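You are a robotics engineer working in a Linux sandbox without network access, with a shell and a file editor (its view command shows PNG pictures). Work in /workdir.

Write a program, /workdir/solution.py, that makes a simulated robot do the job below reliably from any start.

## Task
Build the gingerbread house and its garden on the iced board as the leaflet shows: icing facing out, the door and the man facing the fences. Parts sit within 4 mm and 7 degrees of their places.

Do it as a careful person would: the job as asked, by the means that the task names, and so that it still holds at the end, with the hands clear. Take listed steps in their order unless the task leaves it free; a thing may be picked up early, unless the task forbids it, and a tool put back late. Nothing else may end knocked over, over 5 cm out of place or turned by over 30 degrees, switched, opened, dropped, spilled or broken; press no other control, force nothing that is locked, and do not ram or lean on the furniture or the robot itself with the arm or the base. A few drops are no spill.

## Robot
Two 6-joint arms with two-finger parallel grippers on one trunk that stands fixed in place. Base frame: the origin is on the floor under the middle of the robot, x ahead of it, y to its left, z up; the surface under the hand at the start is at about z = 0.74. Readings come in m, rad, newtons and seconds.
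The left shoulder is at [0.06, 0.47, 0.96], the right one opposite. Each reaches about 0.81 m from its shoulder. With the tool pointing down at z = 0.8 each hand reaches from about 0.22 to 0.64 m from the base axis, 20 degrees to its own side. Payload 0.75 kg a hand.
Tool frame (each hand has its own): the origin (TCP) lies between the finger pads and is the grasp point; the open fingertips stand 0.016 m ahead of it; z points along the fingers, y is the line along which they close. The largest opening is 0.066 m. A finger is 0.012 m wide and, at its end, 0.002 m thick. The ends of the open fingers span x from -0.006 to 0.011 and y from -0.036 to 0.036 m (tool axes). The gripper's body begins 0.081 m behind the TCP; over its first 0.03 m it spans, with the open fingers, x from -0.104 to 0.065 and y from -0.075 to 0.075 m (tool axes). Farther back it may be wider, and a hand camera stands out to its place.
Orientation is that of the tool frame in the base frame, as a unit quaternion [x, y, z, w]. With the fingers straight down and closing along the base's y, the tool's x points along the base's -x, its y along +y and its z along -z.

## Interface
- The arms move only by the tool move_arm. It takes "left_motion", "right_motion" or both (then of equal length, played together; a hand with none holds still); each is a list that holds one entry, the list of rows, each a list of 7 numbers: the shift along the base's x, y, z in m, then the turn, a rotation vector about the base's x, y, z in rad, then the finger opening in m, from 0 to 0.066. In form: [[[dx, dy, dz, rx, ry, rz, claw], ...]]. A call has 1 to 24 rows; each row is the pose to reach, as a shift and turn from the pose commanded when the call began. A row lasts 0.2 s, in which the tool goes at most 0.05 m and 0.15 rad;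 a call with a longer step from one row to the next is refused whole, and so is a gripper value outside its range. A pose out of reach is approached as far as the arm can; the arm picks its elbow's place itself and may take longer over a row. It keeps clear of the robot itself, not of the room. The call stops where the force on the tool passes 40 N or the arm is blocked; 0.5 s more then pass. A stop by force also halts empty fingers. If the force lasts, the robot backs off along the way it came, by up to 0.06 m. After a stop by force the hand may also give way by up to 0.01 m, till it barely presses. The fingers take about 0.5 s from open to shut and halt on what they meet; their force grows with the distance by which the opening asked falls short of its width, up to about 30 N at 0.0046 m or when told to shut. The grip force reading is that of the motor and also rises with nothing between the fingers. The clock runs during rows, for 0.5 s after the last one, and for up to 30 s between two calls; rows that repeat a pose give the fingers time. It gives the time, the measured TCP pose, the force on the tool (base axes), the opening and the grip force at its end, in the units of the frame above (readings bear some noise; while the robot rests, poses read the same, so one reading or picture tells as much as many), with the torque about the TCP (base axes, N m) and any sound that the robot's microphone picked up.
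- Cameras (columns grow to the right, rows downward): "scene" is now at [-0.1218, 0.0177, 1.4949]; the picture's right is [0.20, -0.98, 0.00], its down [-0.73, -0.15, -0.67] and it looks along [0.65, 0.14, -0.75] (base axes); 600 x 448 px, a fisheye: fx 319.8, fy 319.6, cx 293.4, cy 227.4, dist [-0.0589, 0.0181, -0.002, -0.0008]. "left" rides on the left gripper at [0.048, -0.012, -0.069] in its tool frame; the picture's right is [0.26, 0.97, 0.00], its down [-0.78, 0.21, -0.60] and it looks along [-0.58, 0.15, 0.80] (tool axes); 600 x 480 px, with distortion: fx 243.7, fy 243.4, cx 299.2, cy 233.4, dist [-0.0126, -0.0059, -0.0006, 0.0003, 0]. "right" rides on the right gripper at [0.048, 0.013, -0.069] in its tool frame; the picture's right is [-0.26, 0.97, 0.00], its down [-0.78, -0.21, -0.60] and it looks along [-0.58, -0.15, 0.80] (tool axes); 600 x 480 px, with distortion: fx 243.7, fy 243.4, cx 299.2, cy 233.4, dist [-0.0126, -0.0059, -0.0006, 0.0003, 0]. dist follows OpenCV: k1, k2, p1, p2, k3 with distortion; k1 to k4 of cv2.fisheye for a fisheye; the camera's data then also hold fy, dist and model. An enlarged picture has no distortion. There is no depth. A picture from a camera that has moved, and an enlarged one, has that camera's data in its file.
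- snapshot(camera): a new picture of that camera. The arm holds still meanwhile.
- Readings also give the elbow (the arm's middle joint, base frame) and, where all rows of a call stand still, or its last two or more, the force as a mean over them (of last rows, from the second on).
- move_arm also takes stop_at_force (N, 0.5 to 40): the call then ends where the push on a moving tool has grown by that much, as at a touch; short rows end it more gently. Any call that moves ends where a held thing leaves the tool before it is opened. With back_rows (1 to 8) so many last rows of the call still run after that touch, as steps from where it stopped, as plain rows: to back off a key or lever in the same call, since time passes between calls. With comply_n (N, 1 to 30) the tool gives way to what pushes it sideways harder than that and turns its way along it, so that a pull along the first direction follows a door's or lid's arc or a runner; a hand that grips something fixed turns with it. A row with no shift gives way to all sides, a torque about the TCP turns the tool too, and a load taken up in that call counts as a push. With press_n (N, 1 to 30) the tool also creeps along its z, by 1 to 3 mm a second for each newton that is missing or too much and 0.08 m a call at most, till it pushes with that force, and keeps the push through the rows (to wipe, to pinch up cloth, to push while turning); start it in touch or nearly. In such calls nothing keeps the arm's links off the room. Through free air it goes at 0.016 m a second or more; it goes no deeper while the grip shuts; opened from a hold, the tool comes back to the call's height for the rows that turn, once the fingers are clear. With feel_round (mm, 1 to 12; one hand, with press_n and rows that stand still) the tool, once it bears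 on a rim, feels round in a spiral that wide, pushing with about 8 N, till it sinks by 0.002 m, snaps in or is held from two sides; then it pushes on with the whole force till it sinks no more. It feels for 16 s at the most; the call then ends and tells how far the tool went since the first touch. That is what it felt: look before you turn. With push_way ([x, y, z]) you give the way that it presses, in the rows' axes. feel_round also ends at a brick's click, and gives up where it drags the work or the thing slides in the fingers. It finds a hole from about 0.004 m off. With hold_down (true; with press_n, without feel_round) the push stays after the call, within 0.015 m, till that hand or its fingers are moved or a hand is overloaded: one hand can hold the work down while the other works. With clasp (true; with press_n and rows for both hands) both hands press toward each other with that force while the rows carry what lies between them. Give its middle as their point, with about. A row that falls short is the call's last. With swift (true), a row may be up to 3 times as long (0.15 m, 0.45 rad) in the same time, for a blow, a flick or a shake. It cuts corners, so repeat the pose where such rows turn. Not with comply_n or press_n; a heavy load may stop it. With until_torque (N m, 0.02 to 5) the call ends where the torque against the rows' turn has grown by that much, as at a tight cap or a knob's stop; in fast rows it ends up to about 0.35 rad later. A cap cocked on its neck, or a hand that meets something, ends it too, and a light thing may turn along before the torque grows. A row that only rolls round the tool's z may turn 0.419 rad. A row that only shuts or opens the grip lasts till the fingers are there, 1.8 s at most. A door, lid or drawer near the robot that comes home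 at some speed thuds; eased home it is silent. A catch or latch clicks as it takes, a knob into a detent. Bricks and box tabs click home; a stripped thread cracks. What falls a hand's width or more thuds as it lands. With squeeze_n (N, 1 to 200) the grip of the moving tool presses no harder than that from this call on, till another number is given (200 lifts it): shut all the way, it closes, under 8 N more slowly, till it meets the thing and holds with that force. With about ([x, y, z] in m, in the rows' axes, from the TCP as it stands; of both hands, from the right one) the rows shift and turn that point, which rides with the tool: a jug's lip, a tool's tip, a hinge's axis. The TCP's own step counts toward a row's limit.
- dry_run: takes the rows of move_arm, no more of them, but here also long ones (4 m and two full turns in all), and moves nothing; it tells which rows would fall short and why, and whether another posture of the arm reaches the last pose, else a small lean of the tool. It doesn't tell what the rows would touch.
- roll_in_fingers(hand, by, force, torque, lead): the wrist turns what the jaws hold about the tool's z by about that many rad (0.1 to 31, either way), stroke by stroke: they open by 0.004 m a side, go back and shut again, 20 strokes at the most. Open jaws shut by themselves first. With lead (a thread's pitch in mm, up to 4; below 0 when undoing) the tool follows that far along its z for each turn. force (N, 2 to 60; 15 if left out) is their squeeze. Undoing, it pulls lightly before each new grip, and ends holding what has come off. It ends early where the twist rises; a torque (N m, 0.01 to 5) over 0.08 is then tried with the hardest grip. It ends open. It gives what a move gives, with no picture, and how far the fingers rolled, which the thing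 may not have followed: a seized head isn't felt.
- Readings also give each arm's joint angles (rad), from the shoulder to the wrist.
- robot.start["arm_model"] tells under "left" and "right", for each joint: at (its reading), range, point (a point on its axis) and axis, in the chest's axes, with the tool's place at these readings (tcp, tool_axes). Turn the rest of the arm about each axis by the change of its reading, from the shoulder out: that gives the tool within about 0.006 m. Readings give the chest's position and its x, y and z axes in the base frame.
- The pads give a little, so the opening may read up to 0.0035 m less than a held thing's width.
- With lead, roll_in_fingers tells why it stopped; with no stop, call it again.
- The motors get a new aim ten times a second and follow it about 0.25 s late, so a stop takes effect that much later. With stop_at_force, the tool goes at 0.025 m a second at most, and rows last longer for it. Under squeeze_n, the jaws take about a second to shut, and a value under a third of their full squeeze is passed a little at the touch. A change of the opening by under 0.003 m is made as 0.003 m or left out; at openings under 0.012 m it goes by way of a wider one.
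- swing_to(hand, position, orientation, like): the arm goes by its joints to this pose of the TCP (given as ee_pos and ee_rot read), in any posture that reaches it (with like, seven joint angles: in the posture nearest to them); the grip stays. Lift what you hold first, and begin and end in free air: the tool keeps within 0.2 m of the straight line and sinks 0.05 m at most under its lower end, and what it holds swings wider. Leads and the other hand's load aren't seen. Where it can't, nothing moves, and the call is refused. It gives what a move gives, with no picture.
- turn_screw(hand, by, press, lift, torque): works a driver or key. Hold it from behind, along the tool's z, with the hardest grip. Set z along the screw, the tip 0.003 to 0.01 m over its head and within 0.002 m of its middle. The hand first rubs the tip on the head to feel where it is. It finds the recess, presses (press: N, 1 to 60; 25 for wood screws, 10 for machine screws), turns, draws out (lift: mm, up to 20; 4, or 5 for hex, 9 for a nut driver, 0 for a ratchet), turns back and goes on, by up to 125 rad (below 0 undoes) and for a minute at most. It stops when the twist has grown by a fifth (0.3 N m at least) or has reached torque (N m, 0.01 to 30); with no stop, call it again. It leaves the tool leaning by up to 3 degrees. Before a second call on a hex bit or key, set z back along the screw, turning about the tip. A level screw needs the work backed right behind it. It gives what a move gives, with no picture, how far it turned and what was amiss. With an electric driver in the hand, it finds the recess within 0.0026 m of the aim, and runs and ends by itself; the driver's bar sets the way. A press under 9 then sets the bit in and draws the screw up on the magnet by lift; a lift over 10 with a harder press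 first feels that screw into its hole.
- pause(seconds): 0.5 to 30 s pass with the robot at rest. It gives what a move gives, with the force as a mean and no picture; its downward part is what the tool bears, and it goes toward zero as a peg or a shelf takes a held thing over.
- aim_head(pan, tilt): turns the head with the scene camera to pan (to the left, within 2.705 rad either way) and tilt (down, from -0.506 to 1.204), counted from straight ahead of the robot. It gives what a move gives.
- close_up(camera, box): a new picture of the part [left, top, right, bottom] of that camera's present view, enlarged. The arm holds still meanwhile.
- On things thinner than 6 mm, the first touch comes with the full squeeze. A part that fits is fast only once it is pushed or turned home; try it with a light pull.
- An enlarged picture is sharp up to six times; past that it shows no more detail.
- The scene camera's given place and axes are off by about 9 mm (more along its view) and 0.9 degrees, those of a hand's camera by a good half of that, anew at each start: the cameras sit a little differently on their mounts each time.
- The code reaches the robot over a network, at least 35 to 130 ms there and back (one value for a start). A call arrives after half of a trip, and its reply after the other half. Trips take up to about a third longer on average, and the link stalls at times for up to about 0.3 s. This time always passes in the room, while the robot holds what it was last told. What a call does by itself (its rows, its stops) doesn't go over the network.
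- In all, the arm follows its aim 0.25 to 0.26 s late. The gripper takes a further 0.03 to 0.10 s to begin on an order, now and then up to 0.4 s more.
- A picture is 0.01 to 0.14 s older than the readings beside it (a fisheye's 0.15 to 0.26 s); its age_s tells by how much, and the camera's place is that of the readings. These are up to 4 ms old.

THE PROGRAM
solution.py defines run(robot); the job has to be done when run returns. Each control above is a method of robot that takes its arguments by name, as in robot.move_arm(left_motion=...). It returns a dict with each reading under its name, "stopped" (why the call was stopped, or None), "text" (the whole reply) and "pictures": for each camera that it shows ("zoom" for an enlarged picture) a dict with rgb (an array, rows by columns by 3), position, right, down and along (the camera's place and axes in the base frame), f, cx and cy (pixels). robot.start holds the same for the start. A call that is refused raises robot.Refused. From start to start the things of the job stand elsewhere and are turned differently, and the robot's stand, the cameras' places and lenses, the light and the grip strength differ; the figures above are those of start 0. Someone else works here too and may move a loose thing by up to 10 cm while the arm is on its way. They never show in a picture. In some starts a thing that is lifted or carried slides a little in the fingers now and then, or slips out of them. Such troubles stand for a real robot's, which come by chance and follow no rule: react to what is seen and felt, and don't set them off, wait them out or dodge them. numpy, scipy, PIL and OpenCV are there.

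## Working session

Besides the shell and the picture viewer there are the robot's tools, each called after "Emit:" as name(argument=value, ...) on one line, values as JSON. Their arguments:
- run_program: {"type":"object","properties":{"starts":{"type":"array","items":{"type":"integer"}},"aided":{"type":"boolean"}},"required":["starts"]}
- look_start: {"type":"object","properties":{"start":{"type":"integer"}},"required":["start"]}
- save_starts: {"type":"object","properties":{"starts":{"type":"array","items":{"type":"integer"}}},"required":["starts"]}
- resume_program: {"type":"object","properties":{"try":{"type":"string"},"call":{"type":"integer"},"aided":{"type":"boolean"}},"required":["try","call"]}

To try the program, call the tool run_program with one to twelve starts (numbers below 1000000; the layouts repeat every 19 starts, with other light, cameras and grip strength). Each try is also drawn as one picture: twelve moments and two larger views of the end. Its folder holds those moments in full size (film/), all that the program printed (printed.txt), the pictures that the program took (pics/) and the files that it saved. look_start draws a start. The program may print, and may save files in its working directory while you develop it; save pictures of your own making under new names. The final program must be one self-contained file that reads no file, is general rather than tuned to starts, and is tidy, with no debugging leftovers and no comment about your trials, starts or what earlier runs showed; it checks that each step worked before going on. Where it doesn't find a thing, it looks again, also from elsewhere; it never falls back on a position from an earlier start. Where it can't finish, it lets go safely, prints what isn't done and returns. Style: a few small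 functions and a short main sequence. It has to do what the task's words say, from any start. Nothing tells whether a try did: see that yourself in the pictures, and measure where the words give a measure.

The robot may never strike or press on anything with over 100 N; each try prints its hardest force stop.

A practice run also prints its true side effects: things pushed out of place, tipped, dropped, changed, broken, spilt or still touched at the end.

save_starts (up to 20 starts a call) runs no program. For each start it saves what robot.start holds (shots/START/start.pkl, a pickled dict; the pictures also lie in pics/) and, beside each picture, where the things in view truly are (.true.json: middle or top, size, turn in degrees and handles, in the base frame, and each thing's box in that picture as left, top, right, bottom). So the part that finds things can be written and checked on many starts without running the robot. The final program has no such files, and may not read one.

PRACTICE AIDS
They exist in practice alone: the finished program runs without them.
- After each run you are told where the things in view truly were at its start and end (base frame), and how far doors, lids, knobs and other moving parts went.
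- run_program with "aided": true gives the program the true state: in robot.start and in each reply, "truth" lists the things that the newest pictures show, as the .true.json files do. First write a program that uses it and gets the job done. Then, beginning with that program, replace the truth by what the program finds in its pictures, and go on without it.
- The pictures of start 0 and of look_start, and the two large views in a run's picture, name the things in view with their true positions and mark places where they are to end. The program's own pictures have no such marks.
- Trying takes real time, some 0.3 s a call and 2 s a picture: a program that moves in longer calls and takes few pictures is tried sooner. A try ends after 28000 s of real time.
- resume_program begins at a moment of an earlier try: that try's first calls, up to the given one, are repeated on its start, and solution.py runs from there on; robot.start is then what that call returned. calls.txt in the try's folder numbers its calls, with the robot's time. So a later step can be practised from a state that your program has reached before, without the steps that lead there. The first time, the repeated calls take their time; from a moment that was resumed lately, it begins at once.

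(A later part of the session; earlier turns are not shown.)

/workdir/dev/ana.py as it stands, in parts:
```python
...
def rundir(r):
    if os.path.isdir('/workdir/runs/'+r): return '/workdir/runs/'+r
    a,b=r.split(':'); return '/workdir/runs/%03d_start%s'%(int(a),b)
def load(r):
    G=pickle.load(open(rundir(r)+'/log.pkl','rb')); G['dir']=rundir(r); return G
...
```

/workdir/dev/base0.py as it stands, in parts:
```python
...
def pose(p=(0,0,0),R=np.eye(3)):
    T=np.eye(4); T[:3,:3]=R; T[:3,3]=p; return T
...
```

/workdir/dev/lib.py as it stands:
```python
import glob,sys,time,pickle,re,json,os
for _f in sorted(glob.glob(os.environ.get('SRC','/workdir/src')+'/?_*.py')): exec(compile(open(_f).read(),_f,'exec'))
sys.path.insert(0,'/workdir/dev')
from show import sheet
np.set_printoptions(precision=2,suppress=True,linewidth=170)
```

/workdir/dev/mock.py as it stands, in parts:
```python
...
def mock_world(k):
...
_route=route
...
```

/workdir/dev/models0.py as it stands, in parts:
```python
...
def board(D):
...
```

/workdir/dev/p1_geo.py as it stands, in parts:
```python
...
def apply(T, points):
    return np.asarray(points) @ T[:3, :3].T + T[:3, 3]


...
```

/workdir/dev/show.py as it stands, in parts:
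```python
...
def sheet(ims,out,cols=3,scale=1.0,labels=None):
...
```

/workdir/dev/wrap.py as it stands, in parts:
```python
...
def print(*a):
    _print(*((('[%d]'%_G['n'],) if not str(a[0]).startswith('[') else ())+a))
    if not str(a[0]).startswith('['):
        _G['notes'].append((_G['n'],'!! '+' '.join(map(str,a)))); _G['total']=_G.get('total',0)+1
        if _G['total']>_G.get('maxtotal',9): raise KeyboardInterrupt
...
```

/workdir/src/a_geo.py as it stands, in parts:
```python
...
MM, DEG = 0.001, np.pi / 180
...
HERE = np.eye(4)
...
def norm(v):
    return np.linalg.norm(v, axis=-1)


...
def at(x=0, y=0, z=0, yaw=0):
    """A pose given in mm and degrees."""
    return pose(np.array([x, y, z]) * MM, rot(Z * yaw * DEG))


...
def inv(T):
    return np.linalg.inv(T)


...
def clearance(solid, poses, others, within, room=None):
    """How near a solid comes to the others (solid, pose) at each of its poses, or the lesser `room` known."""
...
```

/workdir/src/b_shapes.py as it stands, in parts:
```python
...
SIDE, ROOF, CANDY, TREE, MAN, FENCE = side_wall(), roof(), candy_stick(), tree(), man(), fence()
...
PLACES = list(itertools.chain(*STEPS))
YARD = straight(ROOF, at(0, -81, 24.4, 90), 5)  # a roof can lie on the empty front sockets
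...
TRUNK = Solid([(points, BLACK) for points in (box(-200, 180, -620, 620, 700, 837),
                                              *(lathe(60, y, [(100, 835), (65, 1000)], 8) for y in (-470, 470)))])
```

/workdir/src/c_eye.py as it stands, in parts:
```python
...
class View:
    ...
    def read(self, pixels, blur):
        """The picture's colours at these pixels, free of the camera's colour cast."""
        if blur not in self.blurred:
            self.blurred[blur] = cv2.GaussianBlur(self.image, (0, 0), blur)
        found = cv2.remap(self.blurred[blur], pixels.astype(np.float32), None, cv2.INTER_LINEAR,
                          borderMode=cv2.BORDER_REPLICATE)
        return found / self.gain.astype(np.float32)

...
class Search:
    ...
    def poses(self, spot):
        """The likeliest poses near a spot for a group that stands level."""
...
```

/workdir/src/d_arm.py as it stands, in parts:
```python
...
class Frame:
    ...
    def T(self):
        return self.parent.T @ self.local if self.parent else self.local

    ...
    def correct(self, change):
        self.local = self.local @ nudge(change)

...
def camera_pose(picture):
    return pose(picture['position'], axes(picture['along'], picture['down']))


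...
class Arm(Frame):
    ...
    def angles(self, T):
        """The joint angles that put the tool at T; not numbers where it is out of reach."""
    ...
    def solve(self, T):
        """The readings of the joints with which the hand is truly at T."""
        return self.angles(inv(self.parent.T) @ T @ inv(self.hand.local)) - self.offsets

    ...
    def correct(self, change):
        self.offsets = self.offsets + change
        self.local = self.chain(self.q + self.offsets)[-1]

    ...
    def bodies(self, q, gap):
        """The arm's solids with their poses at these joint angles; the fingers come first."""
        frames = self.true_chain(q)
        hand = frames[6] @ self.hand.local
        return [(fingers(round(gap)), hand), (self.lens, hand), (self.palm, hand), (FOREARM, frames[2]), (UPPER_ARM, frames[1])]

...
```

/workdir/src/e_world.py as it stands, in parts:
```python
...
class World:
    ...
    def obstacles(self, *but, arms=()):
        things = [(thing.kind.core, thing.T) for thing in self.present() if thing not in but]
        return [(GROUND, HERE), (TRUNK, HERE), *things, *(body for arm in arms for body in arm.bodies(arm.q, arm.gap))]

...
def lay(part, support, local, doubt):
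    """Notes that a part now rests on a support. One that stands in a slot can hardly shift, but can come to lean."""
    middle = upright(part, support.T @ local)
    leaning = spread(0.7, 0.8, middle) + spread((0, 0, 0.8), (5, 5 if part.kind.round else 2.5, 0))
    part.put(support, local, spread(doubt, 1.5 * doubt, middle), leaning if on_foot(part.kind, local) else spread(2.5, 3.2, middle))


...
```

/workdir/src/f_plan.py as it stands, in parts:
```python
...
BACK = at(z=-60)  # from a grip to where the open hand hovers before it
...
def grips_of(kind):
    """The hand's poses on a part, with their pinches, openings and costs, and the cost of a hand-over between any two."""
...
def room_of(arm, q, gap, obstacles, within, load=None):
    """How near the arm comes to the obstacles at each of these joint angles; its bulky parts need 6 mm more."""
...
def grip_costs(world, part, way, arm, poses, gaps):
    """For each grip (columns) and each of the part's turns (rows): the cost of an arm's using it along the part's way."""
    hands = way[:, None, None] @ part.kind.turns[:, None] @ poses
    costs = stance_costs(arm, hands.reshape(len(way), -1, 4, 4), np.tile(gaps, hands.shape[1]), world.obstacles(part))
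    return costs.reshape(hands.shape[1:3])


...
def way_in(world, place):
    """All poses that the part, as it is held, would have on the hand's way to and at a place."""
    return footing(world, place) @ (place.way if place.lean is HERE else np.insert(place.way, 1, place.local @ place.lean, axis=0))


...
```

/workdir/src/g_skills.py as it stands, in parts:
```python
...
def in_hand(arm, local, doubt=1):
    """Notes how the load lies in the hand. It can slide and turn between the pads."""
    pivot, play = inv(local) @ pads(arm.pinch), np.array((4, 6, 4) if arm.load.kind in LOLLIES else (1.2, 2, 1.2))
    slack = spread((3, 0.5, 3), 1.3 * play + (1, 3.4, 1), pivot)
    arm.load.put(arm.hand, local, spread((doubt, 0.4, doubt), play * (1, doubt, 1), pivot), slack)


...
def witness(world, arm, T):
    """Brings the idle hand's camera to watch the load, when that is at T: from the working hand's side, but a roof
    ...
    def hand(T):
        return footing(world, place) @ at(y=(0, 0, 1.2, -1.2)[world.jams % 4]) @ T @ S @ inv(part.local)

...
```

```bash
cd /workdir/dev; cat > c1.py <<'EOF'
# contact sheet for a run without a log: RUN:START COLS SCALE n n lo-hi (call numbers); with COLS=0 lists the calls
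import sys
A=sys.argv[1:]; __name__='x'; exec(open('/workdir/dev/ana.py').read())
import json
d=rundir(A[0]); calls=[l.split() for l in open(d+'/calls.txt')]
fs=sorted((f for f in glob.glob(d+'/pics/*.png') if not os.path.basename(f).startswith('000')),key=lambda f:int(os.path.basename(f).split('_')[0]))
ns=[int(c[0]) for c in calls if c[3] in('close_up','snapshot')]
if len(ns)!=len(fs): print('count',len(ns),len(fs))
F=dict(zip(ns[::-1],fs[::-1])); T={int(c[0]):c[1] for c in calls}
def cam(n): return json.load(open(F[n][:-3]+'json'))
want=[]
for a in A[3:]:
    s=a.endswith('s'); a=a.rstrip('s'); lo,hi=(map(int,a.split('-')) if '-' in a else (int(a),int(a)))
    want+=[n for n in sorted(F) if lo<=n<=hi and (not s or cam(n)['position'][2]>1.4)]
if A[1]=='0':
    for n in want:
        c=cam(n); p,al=np.array(c['position']),np.array(c['along']); print(n,T[n],'scene' if p[2]>1.4 else np.round(p/MM).astype(int),'at',np.round((p+al*(0.78-p[2])/min(al[2],-0.05))[:2]/MM).astype(int))
else: sheet([cv2.imread(F[n])[...,::-1].copy() for n in want],'/workdir/pics/m.png',int(A[1]),float(A[2]),['%d %ss'%(n,T[n]) for n in want])
EOF
timeout 60 python c1.py 25:224 0 1 150-270 | tr '\n' ';' | sed 's/  */ /g'
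```

```text
150 329.6 [436 -52 930] at [408 -84];152 332.8 [158 73 944] at [ 870 -436];153 333.5 scene at [479 -1];154 333.9 [434 -53 923] at [407 -81];156 335.7 [159 73 944] at [ 870 -436];157 336.4 scene at [479 -1];158 336.8 [434 -52 918] at [408 -81];162 341.4 [434 -11 964] at [401 -50];167 355.4 scene at [479 -1];168 356.0 scene at [479 -1];169 356.3 scene at [479 -1];171 362.3 [412 85 907] at [355 355];173 365.6 [412 105 872] at [368 303];178 373.2 scene at [479 -1];179 373.5 [411 120 891] at [356 357];182 378.7 scene at [479 -1];183 380.0 [412 -4 896] at [638 57];186 386.6 [ 458 -248 987] at [569 -16];187 387.6 scene at [479 -1];188 388.2 [412 -20 887] at [618 37];192 394.7 [ 459 -247 987] at [571 -15];193 395.5 scene at [479 -1];194 396.1 [408 -21 871] at [588 0];196 400.1 [ 459 -247 987] at [572 -14];197 400.9 scene at [479 -1];198 401.5 [408 -20 866] at [579 0];200 403.6 [ 460 -247 987] at [572 -14];201 404.5 scene at [479 -1];202 405.1 [409 -20 859] at [567 -1];207 411.6 [381 -21 911] at [640 8];211 423.6 scene at [479 -1];212 424.1 scene at [479 -1];213 424.3 scene at [479 -1];214 424.7 scene at [479 -1];215 425.0 scene at [479 -1];216 425.2 scene at [479 -1];218 431.6 [ 545 -141 955] at [ 500 -111];220 435.0 [ 543 -116 931] at [504 -90];225 442.7 scene at [479 -1];226 443.1 [ 542 -100 954] at [498 -68];230 451.9 scene at [479 -1];232 457.7 [566 -88 993] at [ 504 -123];234 471.7 scene at [479 -1];235 472.2 scene at [479 -1];236 472.4 scene at [479 -1];238 484.5 [ 545 -124 894] at [ 566 -134];240 487.1 [ 557 -108 866] at [ 573 -116];246 503.2 scene at [479 -1];249 509.6 [595 98 971] at [559 103];252 532.0 [531 228 843] at [606 50];255 535.6 [541 210 816] at [582 113];261 551.3 scene at [479 -1];264 557.7 [ 596 -120 957] at [577 -75];267 581.4 [ 576 -200 852]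 at [586 -43];269 584.0 [ 584 -180 826] at [590 -83];
```

```bash
cd /workdir/dev; timeout 60 python c1.py 25:224 5 0.5 167-169 186 192 196 200 207 211-216 218 220 225 226 230 232
```

```text
(no output)
```

View /workdir/pics/m.png

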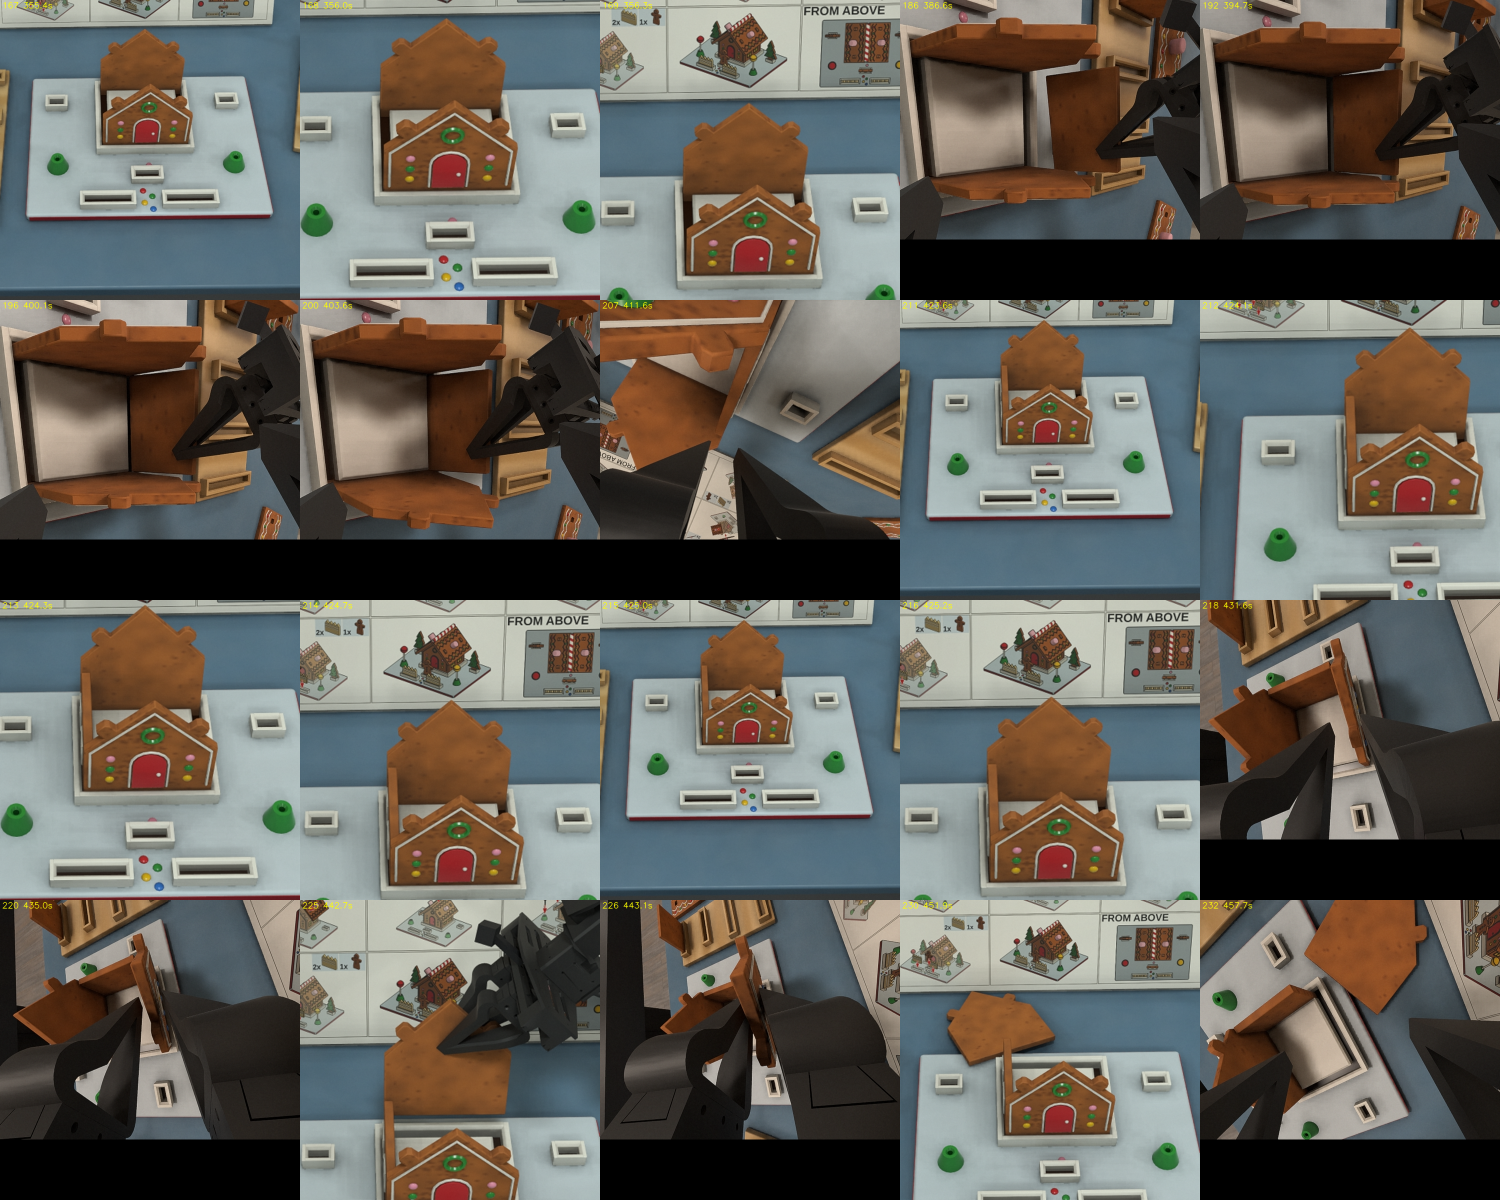

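```bash
cd /workdir/dev; timeout 60 python c1.py 25:216 0 1 440-790 | awk '{ if ($3!="scene") print }' | sed 's/  */ /g; s/\[ /[/g' | awk '{ gsub(/\]/,"",$0); if ($NF<-380) print }' | tr '\n' ';' | cut -c1-3000; echo; timeout 60 python c1.py 25:216 0 1 1-110 | sed 's/  */ /g; s/\[ /[/g' | tr '\n' ';' | cut -c1-2600
```

```text
444 800.9 [504 117 822 at [824 -506;448 805.2 [504 113 818 at [803 -451;452 810.3 [493 169 822 at [819 -449;466 836.3 [497 -392 897 at [499 -408;469 841.2 [518 -402 870 at [518 -414;475 850.6 [533 -412 891 at [534 -427;578 1030.6 [423 144 980 at [449 -803;580 1033.9 [411 121 955 at [431 -697;588 1048.9 [402 101 941 at [425 -663;685 1216.0 [357 -531 810 at [526 -416;691 1228.0 [599 -505 953 at [466 -403;696 1240.3 [450 -415 975 at [534 -506;745 1387.0 [724 -482 978 at [713 -529;

4 10.3 scene at [478 0];5 10.4 scene at [478 0];6 10.8 scene at [478 0];7 12.8 scene at [478 0];8 15.8 scene at [478 0];9 19.1 scene at [478 0];10 20.9 scene at [478 0];11 24.5 scene at [478 0];12 27.5 scene at [478 0];13 32.6 scene at [478 0];15 42.1 [385 208 989] at [628 -77];16 43.5 [385 208 989] at [629 -78];19 50.9 [460 -25 1002] at [453 65];20 51.2 [460 -25 1002] at [453 65];24 65.6 [453 0 1000] at [425 39];25 65.8 [453 0 1000] at [425 39];28 74.6 [311 -4 931] at [576 -42];29 74.8 [311 -4 931] at [576 -42];33 87.4 [385 -219 990] at [630 71];34 88.8 [385 -219 989] at [630 71];37 96.5 [455 30 1005] at [468 -61];38 96.8 [455 30 1005] at [468 -61];42 110.3 [449 3 1009] at [441 -40];43 110.6 [449 3 1009] at [441 -40];45 117.1 [300 -6 932] at [461 76];46 117.3 [300 -6 933] at [461 76];49 125.4 scene at [478 0];50 125.9 scene at [478 0];52 131.0 [496 499 951] at [367 502];54 145.3 scene at [478 0];55 145.7 scene at [478 0];58 152.6 [695 496 948] at [688 442];61 168.5 scene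 at [478 0];62 169.0 scene at [478 0];64 173.6 [451 -276 945] at [409 -288];66 182.4 scene at [478 0];67 183.0 scene at [478 0];70 189.5 [589 -520 952] at [457 -417];74 208.9 [597 325 976] at [638 89];76 211.9 [598 315 941] at [631 123];82 220.9 scene at [478 0];83 221.9 [598 306 955] at [632 98];87 233.2 scene at [478 0];88 233.6 [342 6 1049] at [293 119];90 238.9 [335 -37 1064] at [309 -150];92 242.1 [333 -28 1031] at [310 -127];101 258.1 scene at [478 0];102 258.7 [332 -21 1008] at [311 -110];104 262.3 scene at [478 0];105 263.6 [586 -66 902] at [571 -52];109 273.3 [400 98 916] at [618 -141];110 274.1 scene at [478 0];
```

```bash
cd /workdir/dev; timeout 60 python c1.py 25:216 0 1 660-730 | sed 's/  */ /g; s/\[ /[/g' | tr '\n' ';' | cut -c1-2000;  timeout 60 python c1.py 25:216 5 0.5 67 70 466 469 474 475 680-704
```

```text
662 1177.6 scene at [478 0];663 1178.0 [363 82 840] at [1377 564];666 1184.7 [354 285 933] at [617 55];667 1185.3 scene at [478 0];668 1185.5 [361 82 814] at [924 349];670 1191.0 [354 285 932] at [613 58];671 1191.9 scene at [478 0];672 1192.2 [360 80 800] at [692 238];674 1194.1 [353 285 932] at [612 59];675 1194.9 scene at [478 0];676 1195.2 [361 81 794] at [590 192];680 1200.0 [310 52 806] at [748 265];685 1216.0 [357 -531 810] at [526 -416];688 1221.2 scene at [478 0];691 1228.0 [599 -505 953] at [466 -403];694 1236.6 scene at [478 0];696 1240.3 [450 -415 975] at [534 -506];699 1247.7 [750 -465 928] at [791 -186];702 1256.5 scene at [478 0];705 1265.3 [712 -507 920] at [749 -244];707 1271.6 [687 -313 1130] at [804 -340];709 1279.2 [610 -322 883] at [1244 -52];714 1298.0 scene at [478 0];716 1303.4 [599 319 936] at [939 248];718 1308.4 scene at [478 0];721 1315.7 [705 441 1030] at [737 272];723 1319.9 [673 308 986] at [800 267];725 1325.3 [698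 279 1046] at [768 281];729 1342.4 [580 140 1019] at [568 -22];
```

View /workdir/pics/m.png

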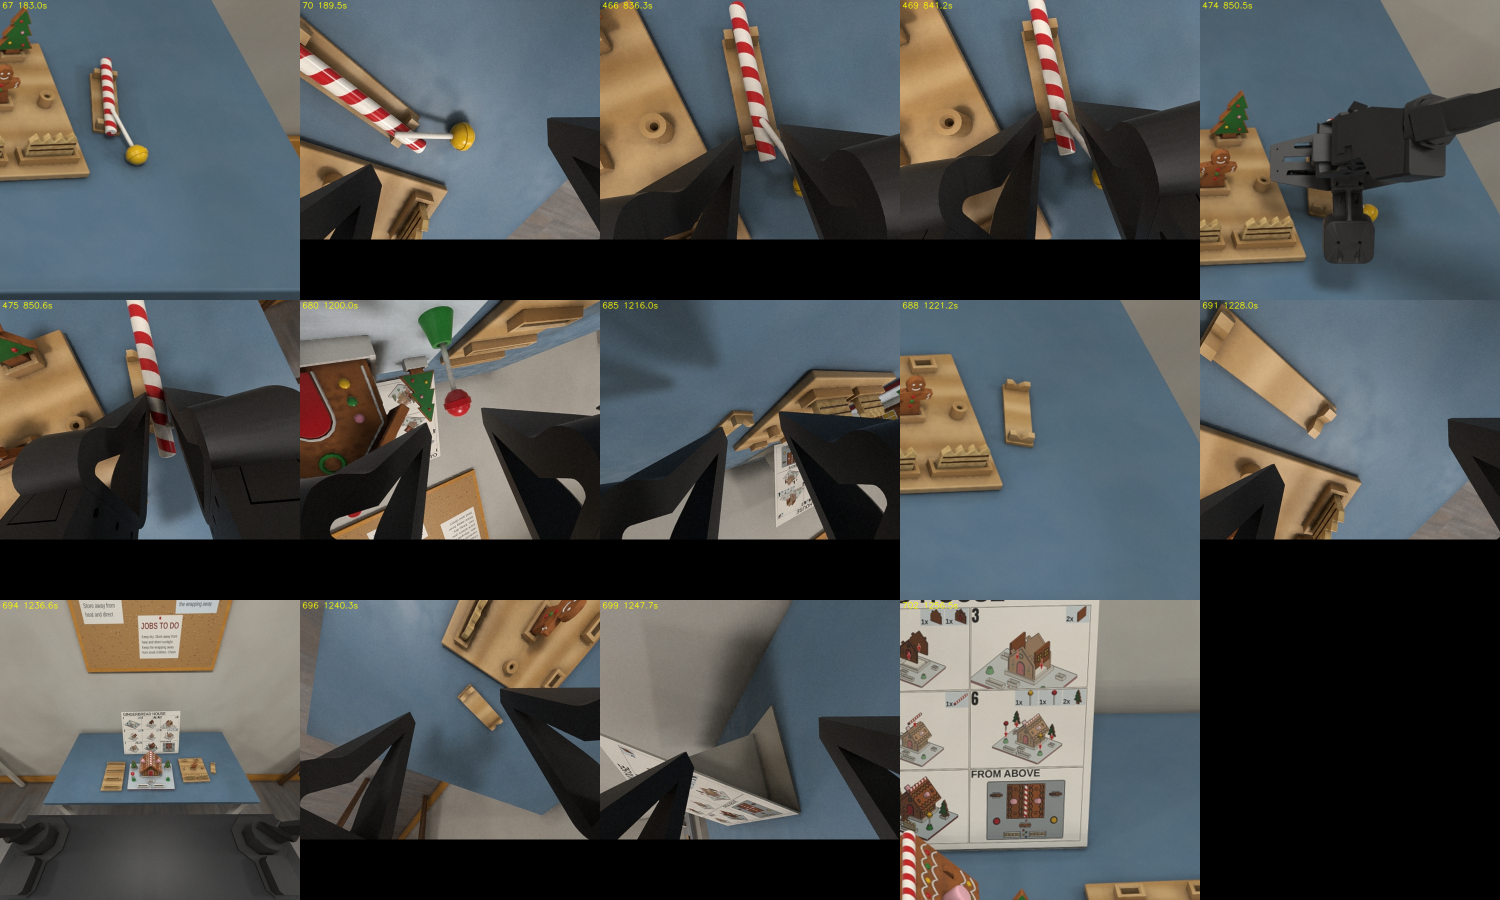

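```bash
cd /workdir/dev; cat mock.py; echo ----; cat t74.py; ls ../shots | tr '\n' ' '
```

```text
exec(open('/workdir/dev/lib.py').read())
def layouts():
    L={}
    for line in open('/workdir/lay.txt'):
        if line.startswith('START'): cur=L.setdefault(int(line.split()[1]),[]); continue
        m=re.match(r'\s+([a-z ]+?)\s+(\[.*?\]) (\[.*?\]) (\S+) (\S+) ',line)
        cur.append((m[1],np.array(eval(m[2])),float(m[4]),float(m[5])))
    return L
LAY=layouts(); _D=pickle.load(open('/workdir/dev/lolly.pkl','rb'))
class R:
    class Refused(Exception): pass
def mock_world(k):
    r=R(); r.start=pickle.load(open(f'/workdir/shots/{k}/start.pkl','rb'))
    w=World(r); w.scene.put(None,at(-120,0,1490),0)
    for s in w.stands: s.known=False
    roofs=[t for t in w.loose if t.kind is ROOF]
    for name,c,yaw,tilt in LAY[k]:
        flat=pose([*c[:2],TABLE])@at(yaw=yaw)
        if name=='iced board':
            w.board.put(None,flat,0); w.leaflet.put(None,flat@at(0,220),0)
            w.table=Solid([(box(c[0]/MM-200,c[0]/MM+520,c[1]/MM-650,c[1]/MM+650,715,740),CLOTH)])
        if name=='wall stand': w.stands[0].put(None,flat,0)
        if name=='gingerbread door gable' and not w.stands[0].known: w.stands[0].put(None,flat@at(0,-35),0)
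        if name=='gingerbread man' and not w.stands[1].known: w.stands[1].put(None,flat,0)
        if name=='trimmings stand': w.stands[1].put(None,flat,0)
        if name=='candy stick': w.stands[2].put(None,flat,0)
        if name=='gingerbread roof': roofs.pop().put(None,flat,0)
        if 'lollipop' in name:
            t=next(t for t in w.loose if t.kind.name==name)
            t.put(None,pose(c)@at(yaw=_D.get((k,name),yaw-90)+90)@turn(0,tilt*DEG)@pose(-t.kind.core.centre),0)
    for a in w.arms: a.q=a.home.copy(); a.correct(0)
    return w
ROWS=[0]
def _drive(self,path,wait,touching=False):
    ROWS[0]+=len(path)+wait+2.5
    self.q=np.array(path[-1]); self.correct(0)
def _grip(self,gap,squeeze=5):
    ROWS[0]+=7; self.claw=gap; self.gap=gap if gap else self._w
Arm.drive=_drive; Arm.grip=_grip
LOOKS=[0]
def look(w,c,*a,**k): LOOKS[0]+=1; return [True]*len(a)
def find(w,t):
    if not t.known: raise SystemExit
    park(w,*w.arms)
    if t.parent is None and not t.kind.steady and not peer_at(w,middle_of(t)): print('NOPEER',end=' ')
_take=take
def take(w,arm,part,G,pinch):
    arm._w=pinch.width; arm.gap=opening(pinch)
    return _take(w,arm,part,G,pinch)
_plan=plan
def describe(step):
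    if not step: return 'NOGRIP'
    f,arm,part=step[:3]; s=f'{f.__name__[:4]}:{arm.name[0]}'
    if f.__name__ in('pick_up','hand_over'):
        p=step[-1]; G=step[-2]; s+=f'({p.point[0]:.0f},{p.point[2]:.0f},w{p.width:.0f}'+(f',s{p.skew})' if p.skew else ')')
    else: s+=('%.0f'%(np.arccos(step[3].lean[2,2])/DEG) if any(step[3].local is p.local for p in itertools.chain(*STEPS)) else 'YARD' if step[3].local is YARD.local else 'TABLE')+f'(z{(w.board.T@step[3].local@step[4]@inv(part.local))[2,2]:.1f})'
    return s
def plan(w,part,place):
    t=time.time(); step=_plan(w,part,place); print(describe(step)+(f'[{time.time()-t:.0f}s]' if time.time()-t>3 else ''),end=' ',flush=True); return step
_route=route
def route(w,arm,goal):
    t=time.time()
    try: r=_route(w,arm,goal)
    except Trouble:
        obs=w.obstacles(arm.load,arms=[arm.other]); print('ROUTEFAIL',arm.q,goal,room_of(arm,np.array([arm.q,goal]),arm.gap if arm.load else max(arm.gap,arm.claw),obs,0.03,arm.load)/MM,arm.other.q); raise SystemExit
    if time.time()-t>1.5 or len(r)>3: print('{route %d %.0fs}'%(len(r),time.time()-t),end=' ')
    return r
if __name__=='__main__':
  for k in map(int,sys.argv[1:]):
    w=mock_world(k); t0=time.time(); ROWS[0]=LOOKS[0]=0
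    print('== layout',k,'unknown:',[t.kind.name for t in w.things if not t.known])
    for place in itertools.chain(*STEPS):
        if not any(t.known and t.kind is place.kind and all(misfit(w,t,o)>1 for o in itertools.chain(*STEPS)) for t in w.things): continue
        print(place.kind.name[:6].upper(),end=' ')
        try: fill(w,place)
        except Trouble as e: print('FAILED',e); break
    print('  time %.0f s, sim %.0f s, looks %d'%(time.time()-t0,ROWS[0]*0.2,LOOKS[0]))
----
# what is planned at checkpoints
import sys
A=sys.argv[1:]; sys.argv=sys.argv[:1]; __name__='x'; exec(open('/workdir/dev/ana.py').read()); exec(open('/workdir/dev/mock.py').read().split("\n",1)[1])
G=load(A[0])
for n in map(int,A[2:]):
    w=_loads(G['cks'][n][1],R()); place=PLACES[int(A[1])]
    for a in w.arms:
        if a.load: a._w=a.pinch.width
    print(n,end=' '); fill(w,place); print(is_filled(w,place))
0 1 10 11 12 13 14 15 16 17 18 2 3 4 5 6 7 8 9 
```

```bash
cd /workdir/dev; timeout 60 python c1.py 25:217 0 1 340-455 | sed 's/  */ /g; s/\[ /[/g; s/at \[[^]]*\]//' | tr '\n' ';' | cut -c1-2000;  timeout 60 python c1.py 25:217 5 0.5 406-408 411 415 419 423-425 432-433 436 447 449 453
```

```text
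341 671.6 [415 -90 998] ;342 672.5 scene ;343 673.2 [405 132 926] ;345 675.1 [415 -90 998] ;346 676.5 scene ;347 677.5 [404 129 923] ;351 682.4 [420 168 966] ;355 694.7 scene ;356 695.3 scene ;357 695.5 scene ;358 695.6 scene ;359 695.9 scene ;360 696.1 scene ;362 702.7 [434 391 792] ;364 706.0 [450 419 772] ;370 715.4 scene ;371 715.8 [465 438 801] ;374 722.9 scene ;375 723.8 [357 -5 922] ;378 731.0 [445 -296 984] ;379 732.7 scene ;380 733.3 [354 10 902] ;386 740.6 [446 -296 984] ;387 742.0 scene ;388 742.5 [354 14 897] ;390 744.8 [447 -296 984] ;391 746.3 scene ;392 746.9 [355 13 897] ;394 749.1 [447 -296 984] ;395 750.5 scene ;396 751.0 [356 12 898] ;402 761.3 scene ;403 762.2 [355 -12 922] ;406 769.0 [444 -394 1024] ;407 771.2 scene ;408 771.8 [356 2 908] ;411 775.5 [445 -394 1024] ;412 776.8 scene ;413 777.2 [354 9 901] ;415 779.8 [446 -394 1024] ;416 781.2 scene ;417 781.9 [355 7 903] ;419 784.3 [446 -394 1024] ;420 785.5 scene ;421 786.1 [356 6 905] ;423 789.0 [446 -394 1024] ;424 790.4 scene ;425 791.3 [355 7 904] ;432 810.1 scene ;433 810.5 [259 -40 839] ;436 818.9 [357 -33 1182] ;437 820.2 scene ;438 820.6 [259 -41 813] ;443 826.3 [357 -32 1183] ;444 827.5 scene ;445 827.7 [259 -41 809] ;447 829.8 [357 -32 1183] ;448 830.8 scene ;449 831.0 [260 -40 806] ;453 836.4 [229 -70 849] ;
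```

View /workdir/pics/m.png

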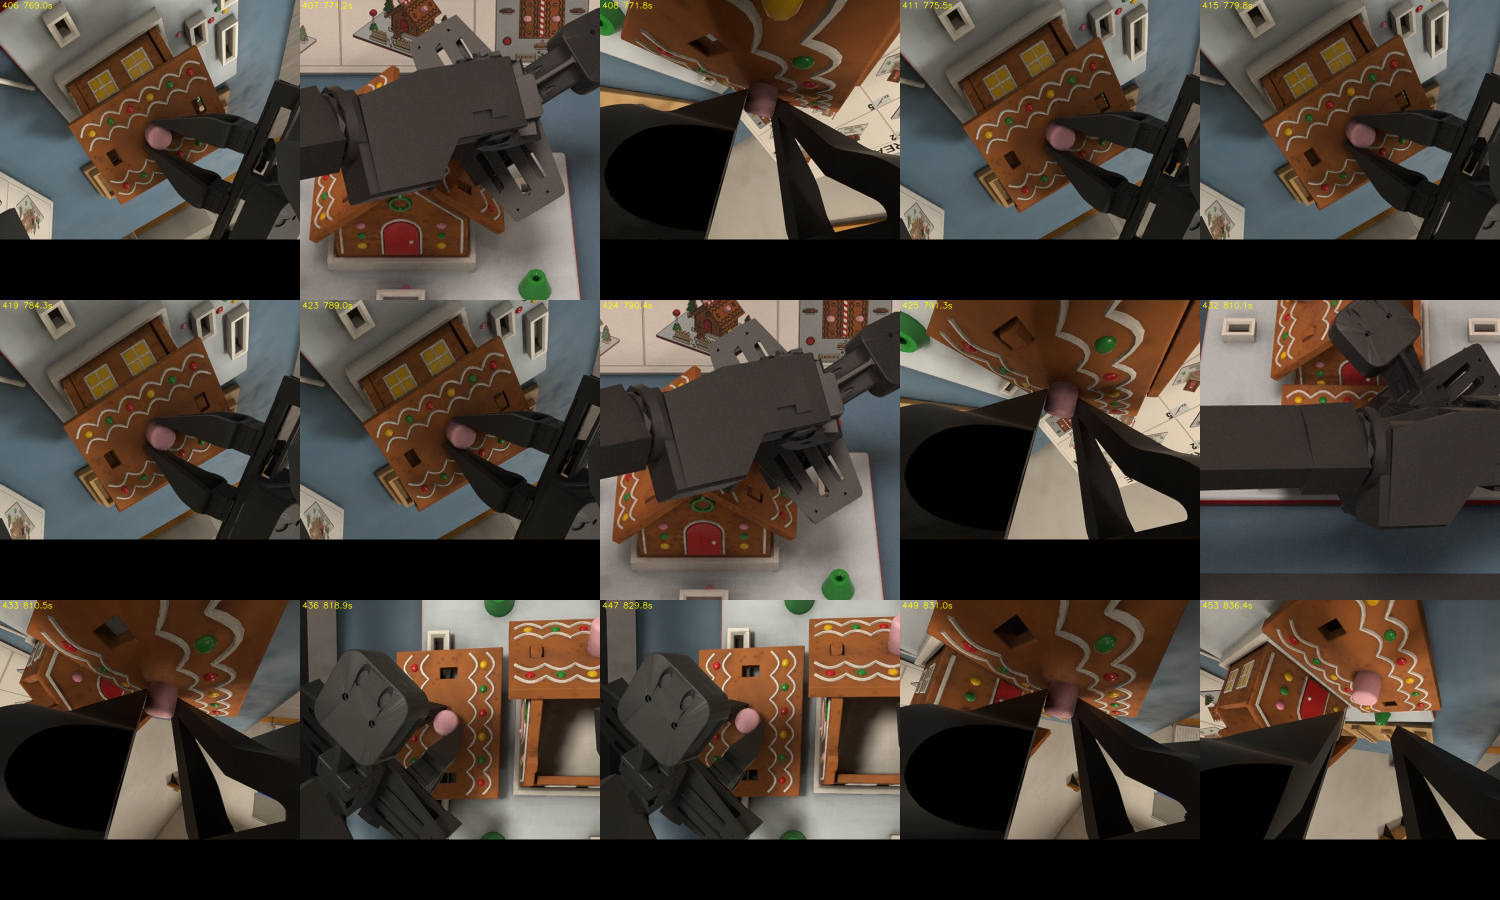

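```bash
cd /workdir/dev; cat > c2.py <<'EOF'
import sys
sys.argv=['x','25:217','0','1']; exec(open('/workdir/dev/c1.py').read()); exec(open('/workdir/dev/mock.py').read().split("\n",1)[1])
def q_at(w,arm,n):
    mount=inv(arm.local0)@camera_pose(w.robot.start['pictures'][arm.name])
    return arm.angles(camera_pose_zoom(n,arm)@inv(mount))
w=mock_world(8)
for a in w.arms:
    s=w.robot.start; a.local0=pose(s[a.name+'_ee_pos'],Rotation.from_quat(s[a.name+'_ee_rot']).as_matrix())
for p in PLACES[:5]:
    part=next(t for t in w.things if t.kind is p.kind and t.parent is not w.board); lay(part,w.board,p.local,0)
roof=next(t for t in w.things if t.kind is ROOF and t.parent is not w.board)
L,Rr=w.arms; place=PLACES[5]
print([ (p.kind.name,np.round(apply(w.board.T@p.local,p.kind.core.centre),3)) for p in PLACES[4:6]])
if apply(w.board.T@PLACES[4].local,ROOF.core.centre)[1]<0:
    first=next(t for t in w.things if t.kind is ROOF and t.parent is w.board); first.local=PLACES[5].local; place=PLACES[4]
g=grips_of(ROOF)
cp=grip_costs(w,roof,way_in(w,place),L,g.poses,g.gaps); cy=grip_costs(w,roof,way_in(w,YARD),L,g.poses,g.gaps); cr=grip_costs(w,roof,way_in(w,place),Rr,g.poses,g.gaps)
print('left direct',np.sort(cp.min(0))[:5],'right',np.sort(cr.min(0))[:3],'yard',np.sort(cy.min(0))[:3])
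lay(roof,w.board,YARD.local,0)
for k in np.argsort(cp.min(0))[:12]:
  for t in range(2):
    if np.isfinite(cy[t,k]):
        H=w.board.T@YARD.local@ROOF.turns[t]@g.poses[k]; q=L.solve(H@at(z=-40)); L.q=q; L.correct(0); L.gap=L.claw=31
        camp=(L.hand.T@L.camera.local)[:3,3]; obs=w.obstacles(None,arms=[Rr])
        t0=time.time()
        try: r=len(_route(w,L,L.home))
        except Trouble: r='FAIL'
        print(k,t,'%.1f %.1f'%(cp[:,k].min(),cy[t,k]),np.round(camp/MM),q,room_of(L,q[None],31,obs,0.03)/MM,r,'%.0fs'%(time.time()-t0))
EOF
timeout 280 python c2.py
```

```text
[('roof', array([ 0.43, -0.02,  0.85])), ('roof', array([0.43, 0.07, 0.85]))]
left direct [0.14 0.14 0.2  0.2  0.22] right [0. 0. 0.] yard [0. 0. 0.]
```

Emit:
save_starts(starts=[300,301,302,303,304,305,306,307,308,309,310,311,312,313,314,315,316,317,318,216])

```text
shots/300: start.pkl, pics/000_scene.true.json, pics/000_right.true.json, pics/000_left.true.json
shots/301: start.pkl, pics/000_scene.true.json, pics/000_right.true.json, pics/000_left.true.json
shots/302: start.pkl, pics/000_scene.true.json, pics/000_right.true.json, pics/000_left.true.json
shots/303: start.pkl, pics/000_scene.true.json, pics/000_right.true.json, pics/000_left.true.json
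shots/304: start.pkl, pics/000_scene.true.json, pics/000_right.true.json, pics/000_left.true.json
shots/305: start.pkl, pics/000_scene.true.json, pics/000_right.true.json, pics/000_left.true.json
shots/306: start.pkl, pics/000_scene.true.json, pics/000_right.true.json, pics/000_left.true.json
shots/307: start.pkl, pics/000_scene.true.json, pics/000_right.true.json, pics/000_left.true.json
shots/308: start.pkl, pics/000_scene.true.json, pics/000_right.true.json, pics/000_left.true.json
shots/309: start.pkl, pics/000_scene.true.json, pics/000_right.true.json, pics/000_left.true.json
shots/310: start.pkl, pics/000_scene.true.json, pics/000_right.true.json, pics/000_left.true.json
shots/311: start.pkl, pics/000_scene.true.json, pics/000_right.true.json, pics/000_left.true.json
shots/312: start.pkl, pics/000_scene.true.json, pics/000_right.true.json, pics/000_left.true.json
shots/313: start.pkl, pics/000_scene.true.json, pics/000_right.true.json, pics/000_left.true.json
shots/314: start.pkl, pics/000_scene.true.json, pics/000_right.true.json, pics/000_left.true.json
shots/315: start.pkl, pics/000_scene.true.json, pics/000_right.true.json, pics/000_left.true.json
shots/316: start.pkl, pics/000_scene.true.json, pics/000_right.true.json, pics/000_left.true.json
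shots/317: start.pkl, pics/000_scene.true.json, pics/000_right.true.json, pics/000_left.true.json
shots/318: start.pkl, pics/000_scene.true.json, pics/000_right.true.json, pics/000_left.true.json
shots/216: start.pkl, pics/000_scene.true.json, pics/000_right.true.json, pics/000_left.true.json
```

```bash
cd /workdir/dev; timeout 20 python - <<'EOF'
s=open('c2.py').read()
s=s[:s.index("for k in np.argsort(cp")]+'''
H=w.board.T@YARD.local@ROOF.turns[:,None]@g.poses
d=norm((H@L.camera.local)[...,:3,3]-(.26,-.04,.806))+norm((H@at(z=-60)@L.camera.local)[...,:3,3]-(.229,-.07,.849))
for i in np.argsort(d.ravel())[:4]:
    t,k=np.unravel_index(i,d.shape)
    for back in (40,60):
        q=L.solve(H[t,k]@at(z=-back)); L.q=q; L.correct(0); L.gap=L.claw=31
        camp=(L.hand.T@L.camera.local)[:3,3]; obs=w.obstacles(None,arms=[Rr])
        t0=time.time()
        try: r=len(_route(w,L,L.home)) if np.isfinite(q).all() else 'nan'
        except Trouble: r='FAIL'
        print(k,t,back,'d%.0f'%(d[t,k]/MM),'%.1f %.1f'%(cp[:,k].min(),cy[t,k]),np.round(camp/MM),q,room_of(L,q[None],31,obs,0.03)/MM,r,'%.0fs'%(time.time()-t0))
        print('     ',[np.round(clearance(s,T[None],obs,0.03)/MM)[0] for s,T in L.bodies(q,31)],np.round(clearance(L.palm,L.hand.T[None],[(TRUNK,HERE)],0.03)/MM))
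'''
open('c2.py','w').write(s)
EOF
timeout 280 python c2.py
```

```text
[('roof', array([ 0.43, -0.02,  0.85])), ('roof', array([0.43, 0.07, 0.85]))]
left direct [0.14 0.14 0.2  0.2  0.22] right [0. 0. 0.] yard [0. 0. 0.]
191 1 40 d7 inf 2.3 [239. -63. 837.] [ 1.35  1.07  0.79 -0.65  1.73  2.18] [16.52] 2 0s
      [np.float64(24.0), np.float64(27.0), np.float64(23.0), np.float64(30.0), np.float64(-55.0)] [23.]
191 1 60 d7 inf 2.3 [229. -73. 851.] [ 1.37  1.1   0.69 -0.65  1.8   2.15] [20.2] 2 0s
      [np.float64(30.0), np.float64(26.0), np.float64(30.0), np.float64(30.0), np.float64(-56.0)] [30.]
182 0 40 d7 inf 2.3 [239. -63. 837.] [ 1.35  1.07  0.79 -0.65  1.73  2.18] [16.52] 2 0s
      [np.float64(24.0), np.float64(27.0), np.float64(23.0), np.float64(30.0), np.float64(-55.0)] [23.]
182 0 60 d7 inf 2.3 [229. -73. 851.] [ 1.37  1.1   0.69 -0.65  1.8   2.15] [20.2] 2 0s
      [np.float64(30.0), np.float64(26.0), np.float64(30.0), np.float64(30.0), np.float64(-56.0)] [30.]
163 0 40 d55 inf inf [218. -41. 837.] [ 1.38  0.9   1.15 -0.74  1.45  2.14] [0.99] 2 0s
      [np.float64(24.0), np.float64(7.0), np.float64(22.0), np.float64(30.0), np.float64(-49.0)] [22.]
163 0 60 d55 inf inf [205. -48. 851.] [ 1.41  0.89  1.11 -0.72  1.5   2.12] [0.97] 2 0s
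      [np.float64(30.0), np.float64(7.0), np.float64(30.0), np.float64(30.0), np.float64(-49.0)] [30.]
173 1 40 d55 inf inf [218. -41. 837.] [ 1.38  0.9   1.15 -0.74  1.45  2.14] [0.99] 2 0s
      [np.float64(24.0), np.float64(7.0), np.float64(22.0), np.float64(30.0), np.float64(-49.0)] [22.]
173 1 60 d55 inf inf [205. -48. 851.] [ 1.41  0.89  1.11 -0.72  1.5   2.12] [0.97] 2 0s
      [np.float64(30.0), np.float64(7.0), np.float64(30.0), np.float64(30.0), np.float64(-49.0)] [30.]
```

```bash
cd /workdir; cat > dev/c3.py <<'EOF'
# where the lollipops lie at the starts
import json,glob,sys,numpy as np
for d in sorted(glob.glob('/workdir/shots/*'),key=lambda d:int(d.split('/')[-1])):
    T={}
    for f in glob.glob(d+'/pics/*.true.json'):
        j=json.load(open(f)); j=j if isinstance(j,list) else j.get('things',j)
        for x in j: T[(x['name'],tuple(x.get('centre',x.get('middle'))))]=x
    L=[x for x in T.values() if 'lolli' in x['name']]
    out=[]
    for x in L:
        c=np.array(x['centre']); near=sorted((np.linalg.norm(c[:2]-np.array(y['centre'])[:2]),y['name']) for y in T.values() if y is not x and 'stand' not in y['name'] and 'rest' not in y['name'])
        if c[2]>0.7495 or near[0][0]<0.07: out.append('%s z%.0f t%s %s %.0f'%(x['name'][:3],c[2]*1000,x.get('tilt'),near[0][1][-10:],near[0][0]*1000))
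    print(d.split('/')[-1],len(L),' | '.join(out),end=' ;; ')
EOF
timeout 60 python dev/c3.py
```

```text
0 2  ;; 1 2 red z748 t81 scuit tree 69 ;; 2 2  ;; 3 2 yel z772 t139 andy stick 83 ;; 4 2 red z758 t102 afer fence 52 | yel z772 t139 afer fence 42 ;; 5 2 yel z757 t100 andy stick 50 ;; 6 2 red z753 t92 scuit tree 60 ;; 7 2 yel z759 t104 andy stick 67 ;; 8 2 red z752 t90 scuit tree 154 ;; 9 2 red z754 t94 afer fence 54 | yel z748 t81 afer fence 51 ;; 10 2  ;; 11 2 yel z752 t90 scuit tree 102 ;; 12 2 yel z753 t92 scuit tree 44 ;; 13 2 yel z753 t92 scuit tree 78 ;; 14 2  ;; 15 2 yel z752 t90 andy stick 177 ;; 16 2  ;; 17 2 red z755 t96 afer fence 52 | yel z756 t97 scuit tree 56 ;; 18 2  ;; 216 2 yel z759 t104 andy stick 67 ;; 300 2 yel z752 t90 andy stick 177 ;; 301 2  ;; 302 2 red z755 t96 afer fence 52 | yel z756 t97 scuit tree 56 ;; 303 2  ;; 304 2  ;; 305 2 red z748 t81 scuit tree 69 ;; 306 1  ;; 307 2 yel z772 t139 andy stick 83 ;; 308 2 red z758 t102 afer fence 52 | yel z772 t139 afer fence 42 ;; 309 2 yel z757 t100 andy stick 50 ;; 310 2 red z753 t92 scuit tree 60 ;; 311 2 yel z759 t104 andy stick 67 ;; 312 2 red z752 t90 scuit tree 154 ;; 313 2 red z754 t94 afer fence 53 | yel z748 t81 afer fence 51 ;; 314 2  ;; 315 2 yel z752 t90 scuit tree 102 ;; 316 2 yel z753 t92 scuit tree 44 ;; 317 2 yel z753 t92 scuit tree 78 ;; 318 2  ;; 
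```

```bash
cd /workdir/dev; timeout 20 python - <<'EOF'
s=open('c2.py').read()
s=s[:s.index("H=w.board.T@YARD.local@ROOF.turns[:,None]")]+'''
np.set_printoptions(precision=2,suppress=True)
for k in (191,182):
  for t in range(2):
    Hs=way_in(w,place)@ROOF.turns[t]@g.poses[k]
    print(k,t,np.round((Hs[0]@L.camera.local)[:3,3]/MM),*[L.solve(H) for H in (*Hs,Hs[0]@BACK)])
print(w.robot.start['arm_model']['left'])
H=w.board.T@YARD.local@ROOF.turns[1]@g.poses[191]
L.q=L.solve(at(z=8)@H); L.correct(0); L.gap=22; L.load=roof; L.pinch=g.pinches[191]; in_hand(L,inv(ROOF.turns[1]@g.poses[191]))
witness(w,L,roof.T); print('witness',np.round(Rr.camera.T[:3,3]/MM),Rr.q)
L.load=None; lay(roof,w.board,YARD.local,0); L.q=L.solve(H@at(z=-60)); L.correct(0); L.gap=L.claw=31
for a in L,Rr:
    try: print(a.name,len(_route(w,a,a.home)))
    except Trouble: print(a.name,'FAIL')
'''
open('c2.py','w').write(s)
EOF
timeout 280 python c2.py | cut -c1-900
```

```text
[('roof', array([ 0.43, -0.02,  0.85])), ('roof', array([0.43, 0.07, 0.85]))]
left direct [0.14 0.14 0.2  0.2  0.22] right [0. 0. 0.] yard [0. 0. 0.]
191 0 [498. -74. 834.] [0.96  nan  nan  nan  nan  nan] [0.97  nan  nan  nan  nan  nan] [0.98  nan  nan  nan  nan  nan] [0.96  nan  nan  nan  nan  nan]
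191 1 [356.  -0. 908.] [ 1.1   1.03  0.65 -0.55  1.39  0.18] [ 1.11  1.11  0.45 -0.54  1.49  0.13] [1.12  nan  nan  nan  nan  nan] [ 1.16  0.97  0.59 -0.54  1.51  0.17]
182 0 [356.  -0. 908.] [ 1.1   1.03  0.65 -0.55  1.39  0.18] [ 1.11  1.11  0.45 -0.54  1.49  0.13] [1.12  nan  nan  nan  nan  nan] [ 1.16  0.97  0.59 -0.54  1.51  0.17]
182 1 [498. -74. 834.] [0.96  nan  nan  nan  nan  nan] [0.97  nan  nan  nan  nan  nan] [0.98  nan  nan  nan  nan  nan] [0.96  nan  nan  nan  nan  nan]
{'at': [0.66968, -0.037, 0.0, 1.66016, -0.00035, 1.5324, 0.66724], 'range': [[-3.05433, 3.05433], [-1.81514, 1.22173], [0.0, 0.0], [0.03491, 3.10669], [-3.05433, 3.05433], [-1.8326, 2.19911], [-3.05433, 3.05433]], 'point': [[0.06, 0.47, -0.048], [0.06, 0.47, 0.0], [0.06, 0.47, 0.0], [0.0979, 0.44, 0.302], [0.2545, 0.316, 0.2916], [0.3328, 0.254, 0.2863], [0.3317, 0.2549, 0.1816]], 'axis': [[0.0, 0.0, -1.0], [0.6208, 0.784, 0.0], [0.0, 0.0, 0.0], [0.6208, 0.784, 0.0], [-0.7829, 0.62, 0.0522], [0.6208, 0.784, 0.0004], [0.0106, -0.0088, 0.9999]], 'slides': [False, False, False, False, False, False, False], 'tcp': [0.3308, 0.2557, 0.0866], 'tool_axes': [[-1.0, 0.0017, 0.0098], [0.0018, 1.0, 0.0088], [-0.0098, 0.0088, -0.9999]]}
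witness [ 445.  -66. 1045.] [0.58 0.81 0.83 0.8  1.7  1.44]
left 2
right 1
```

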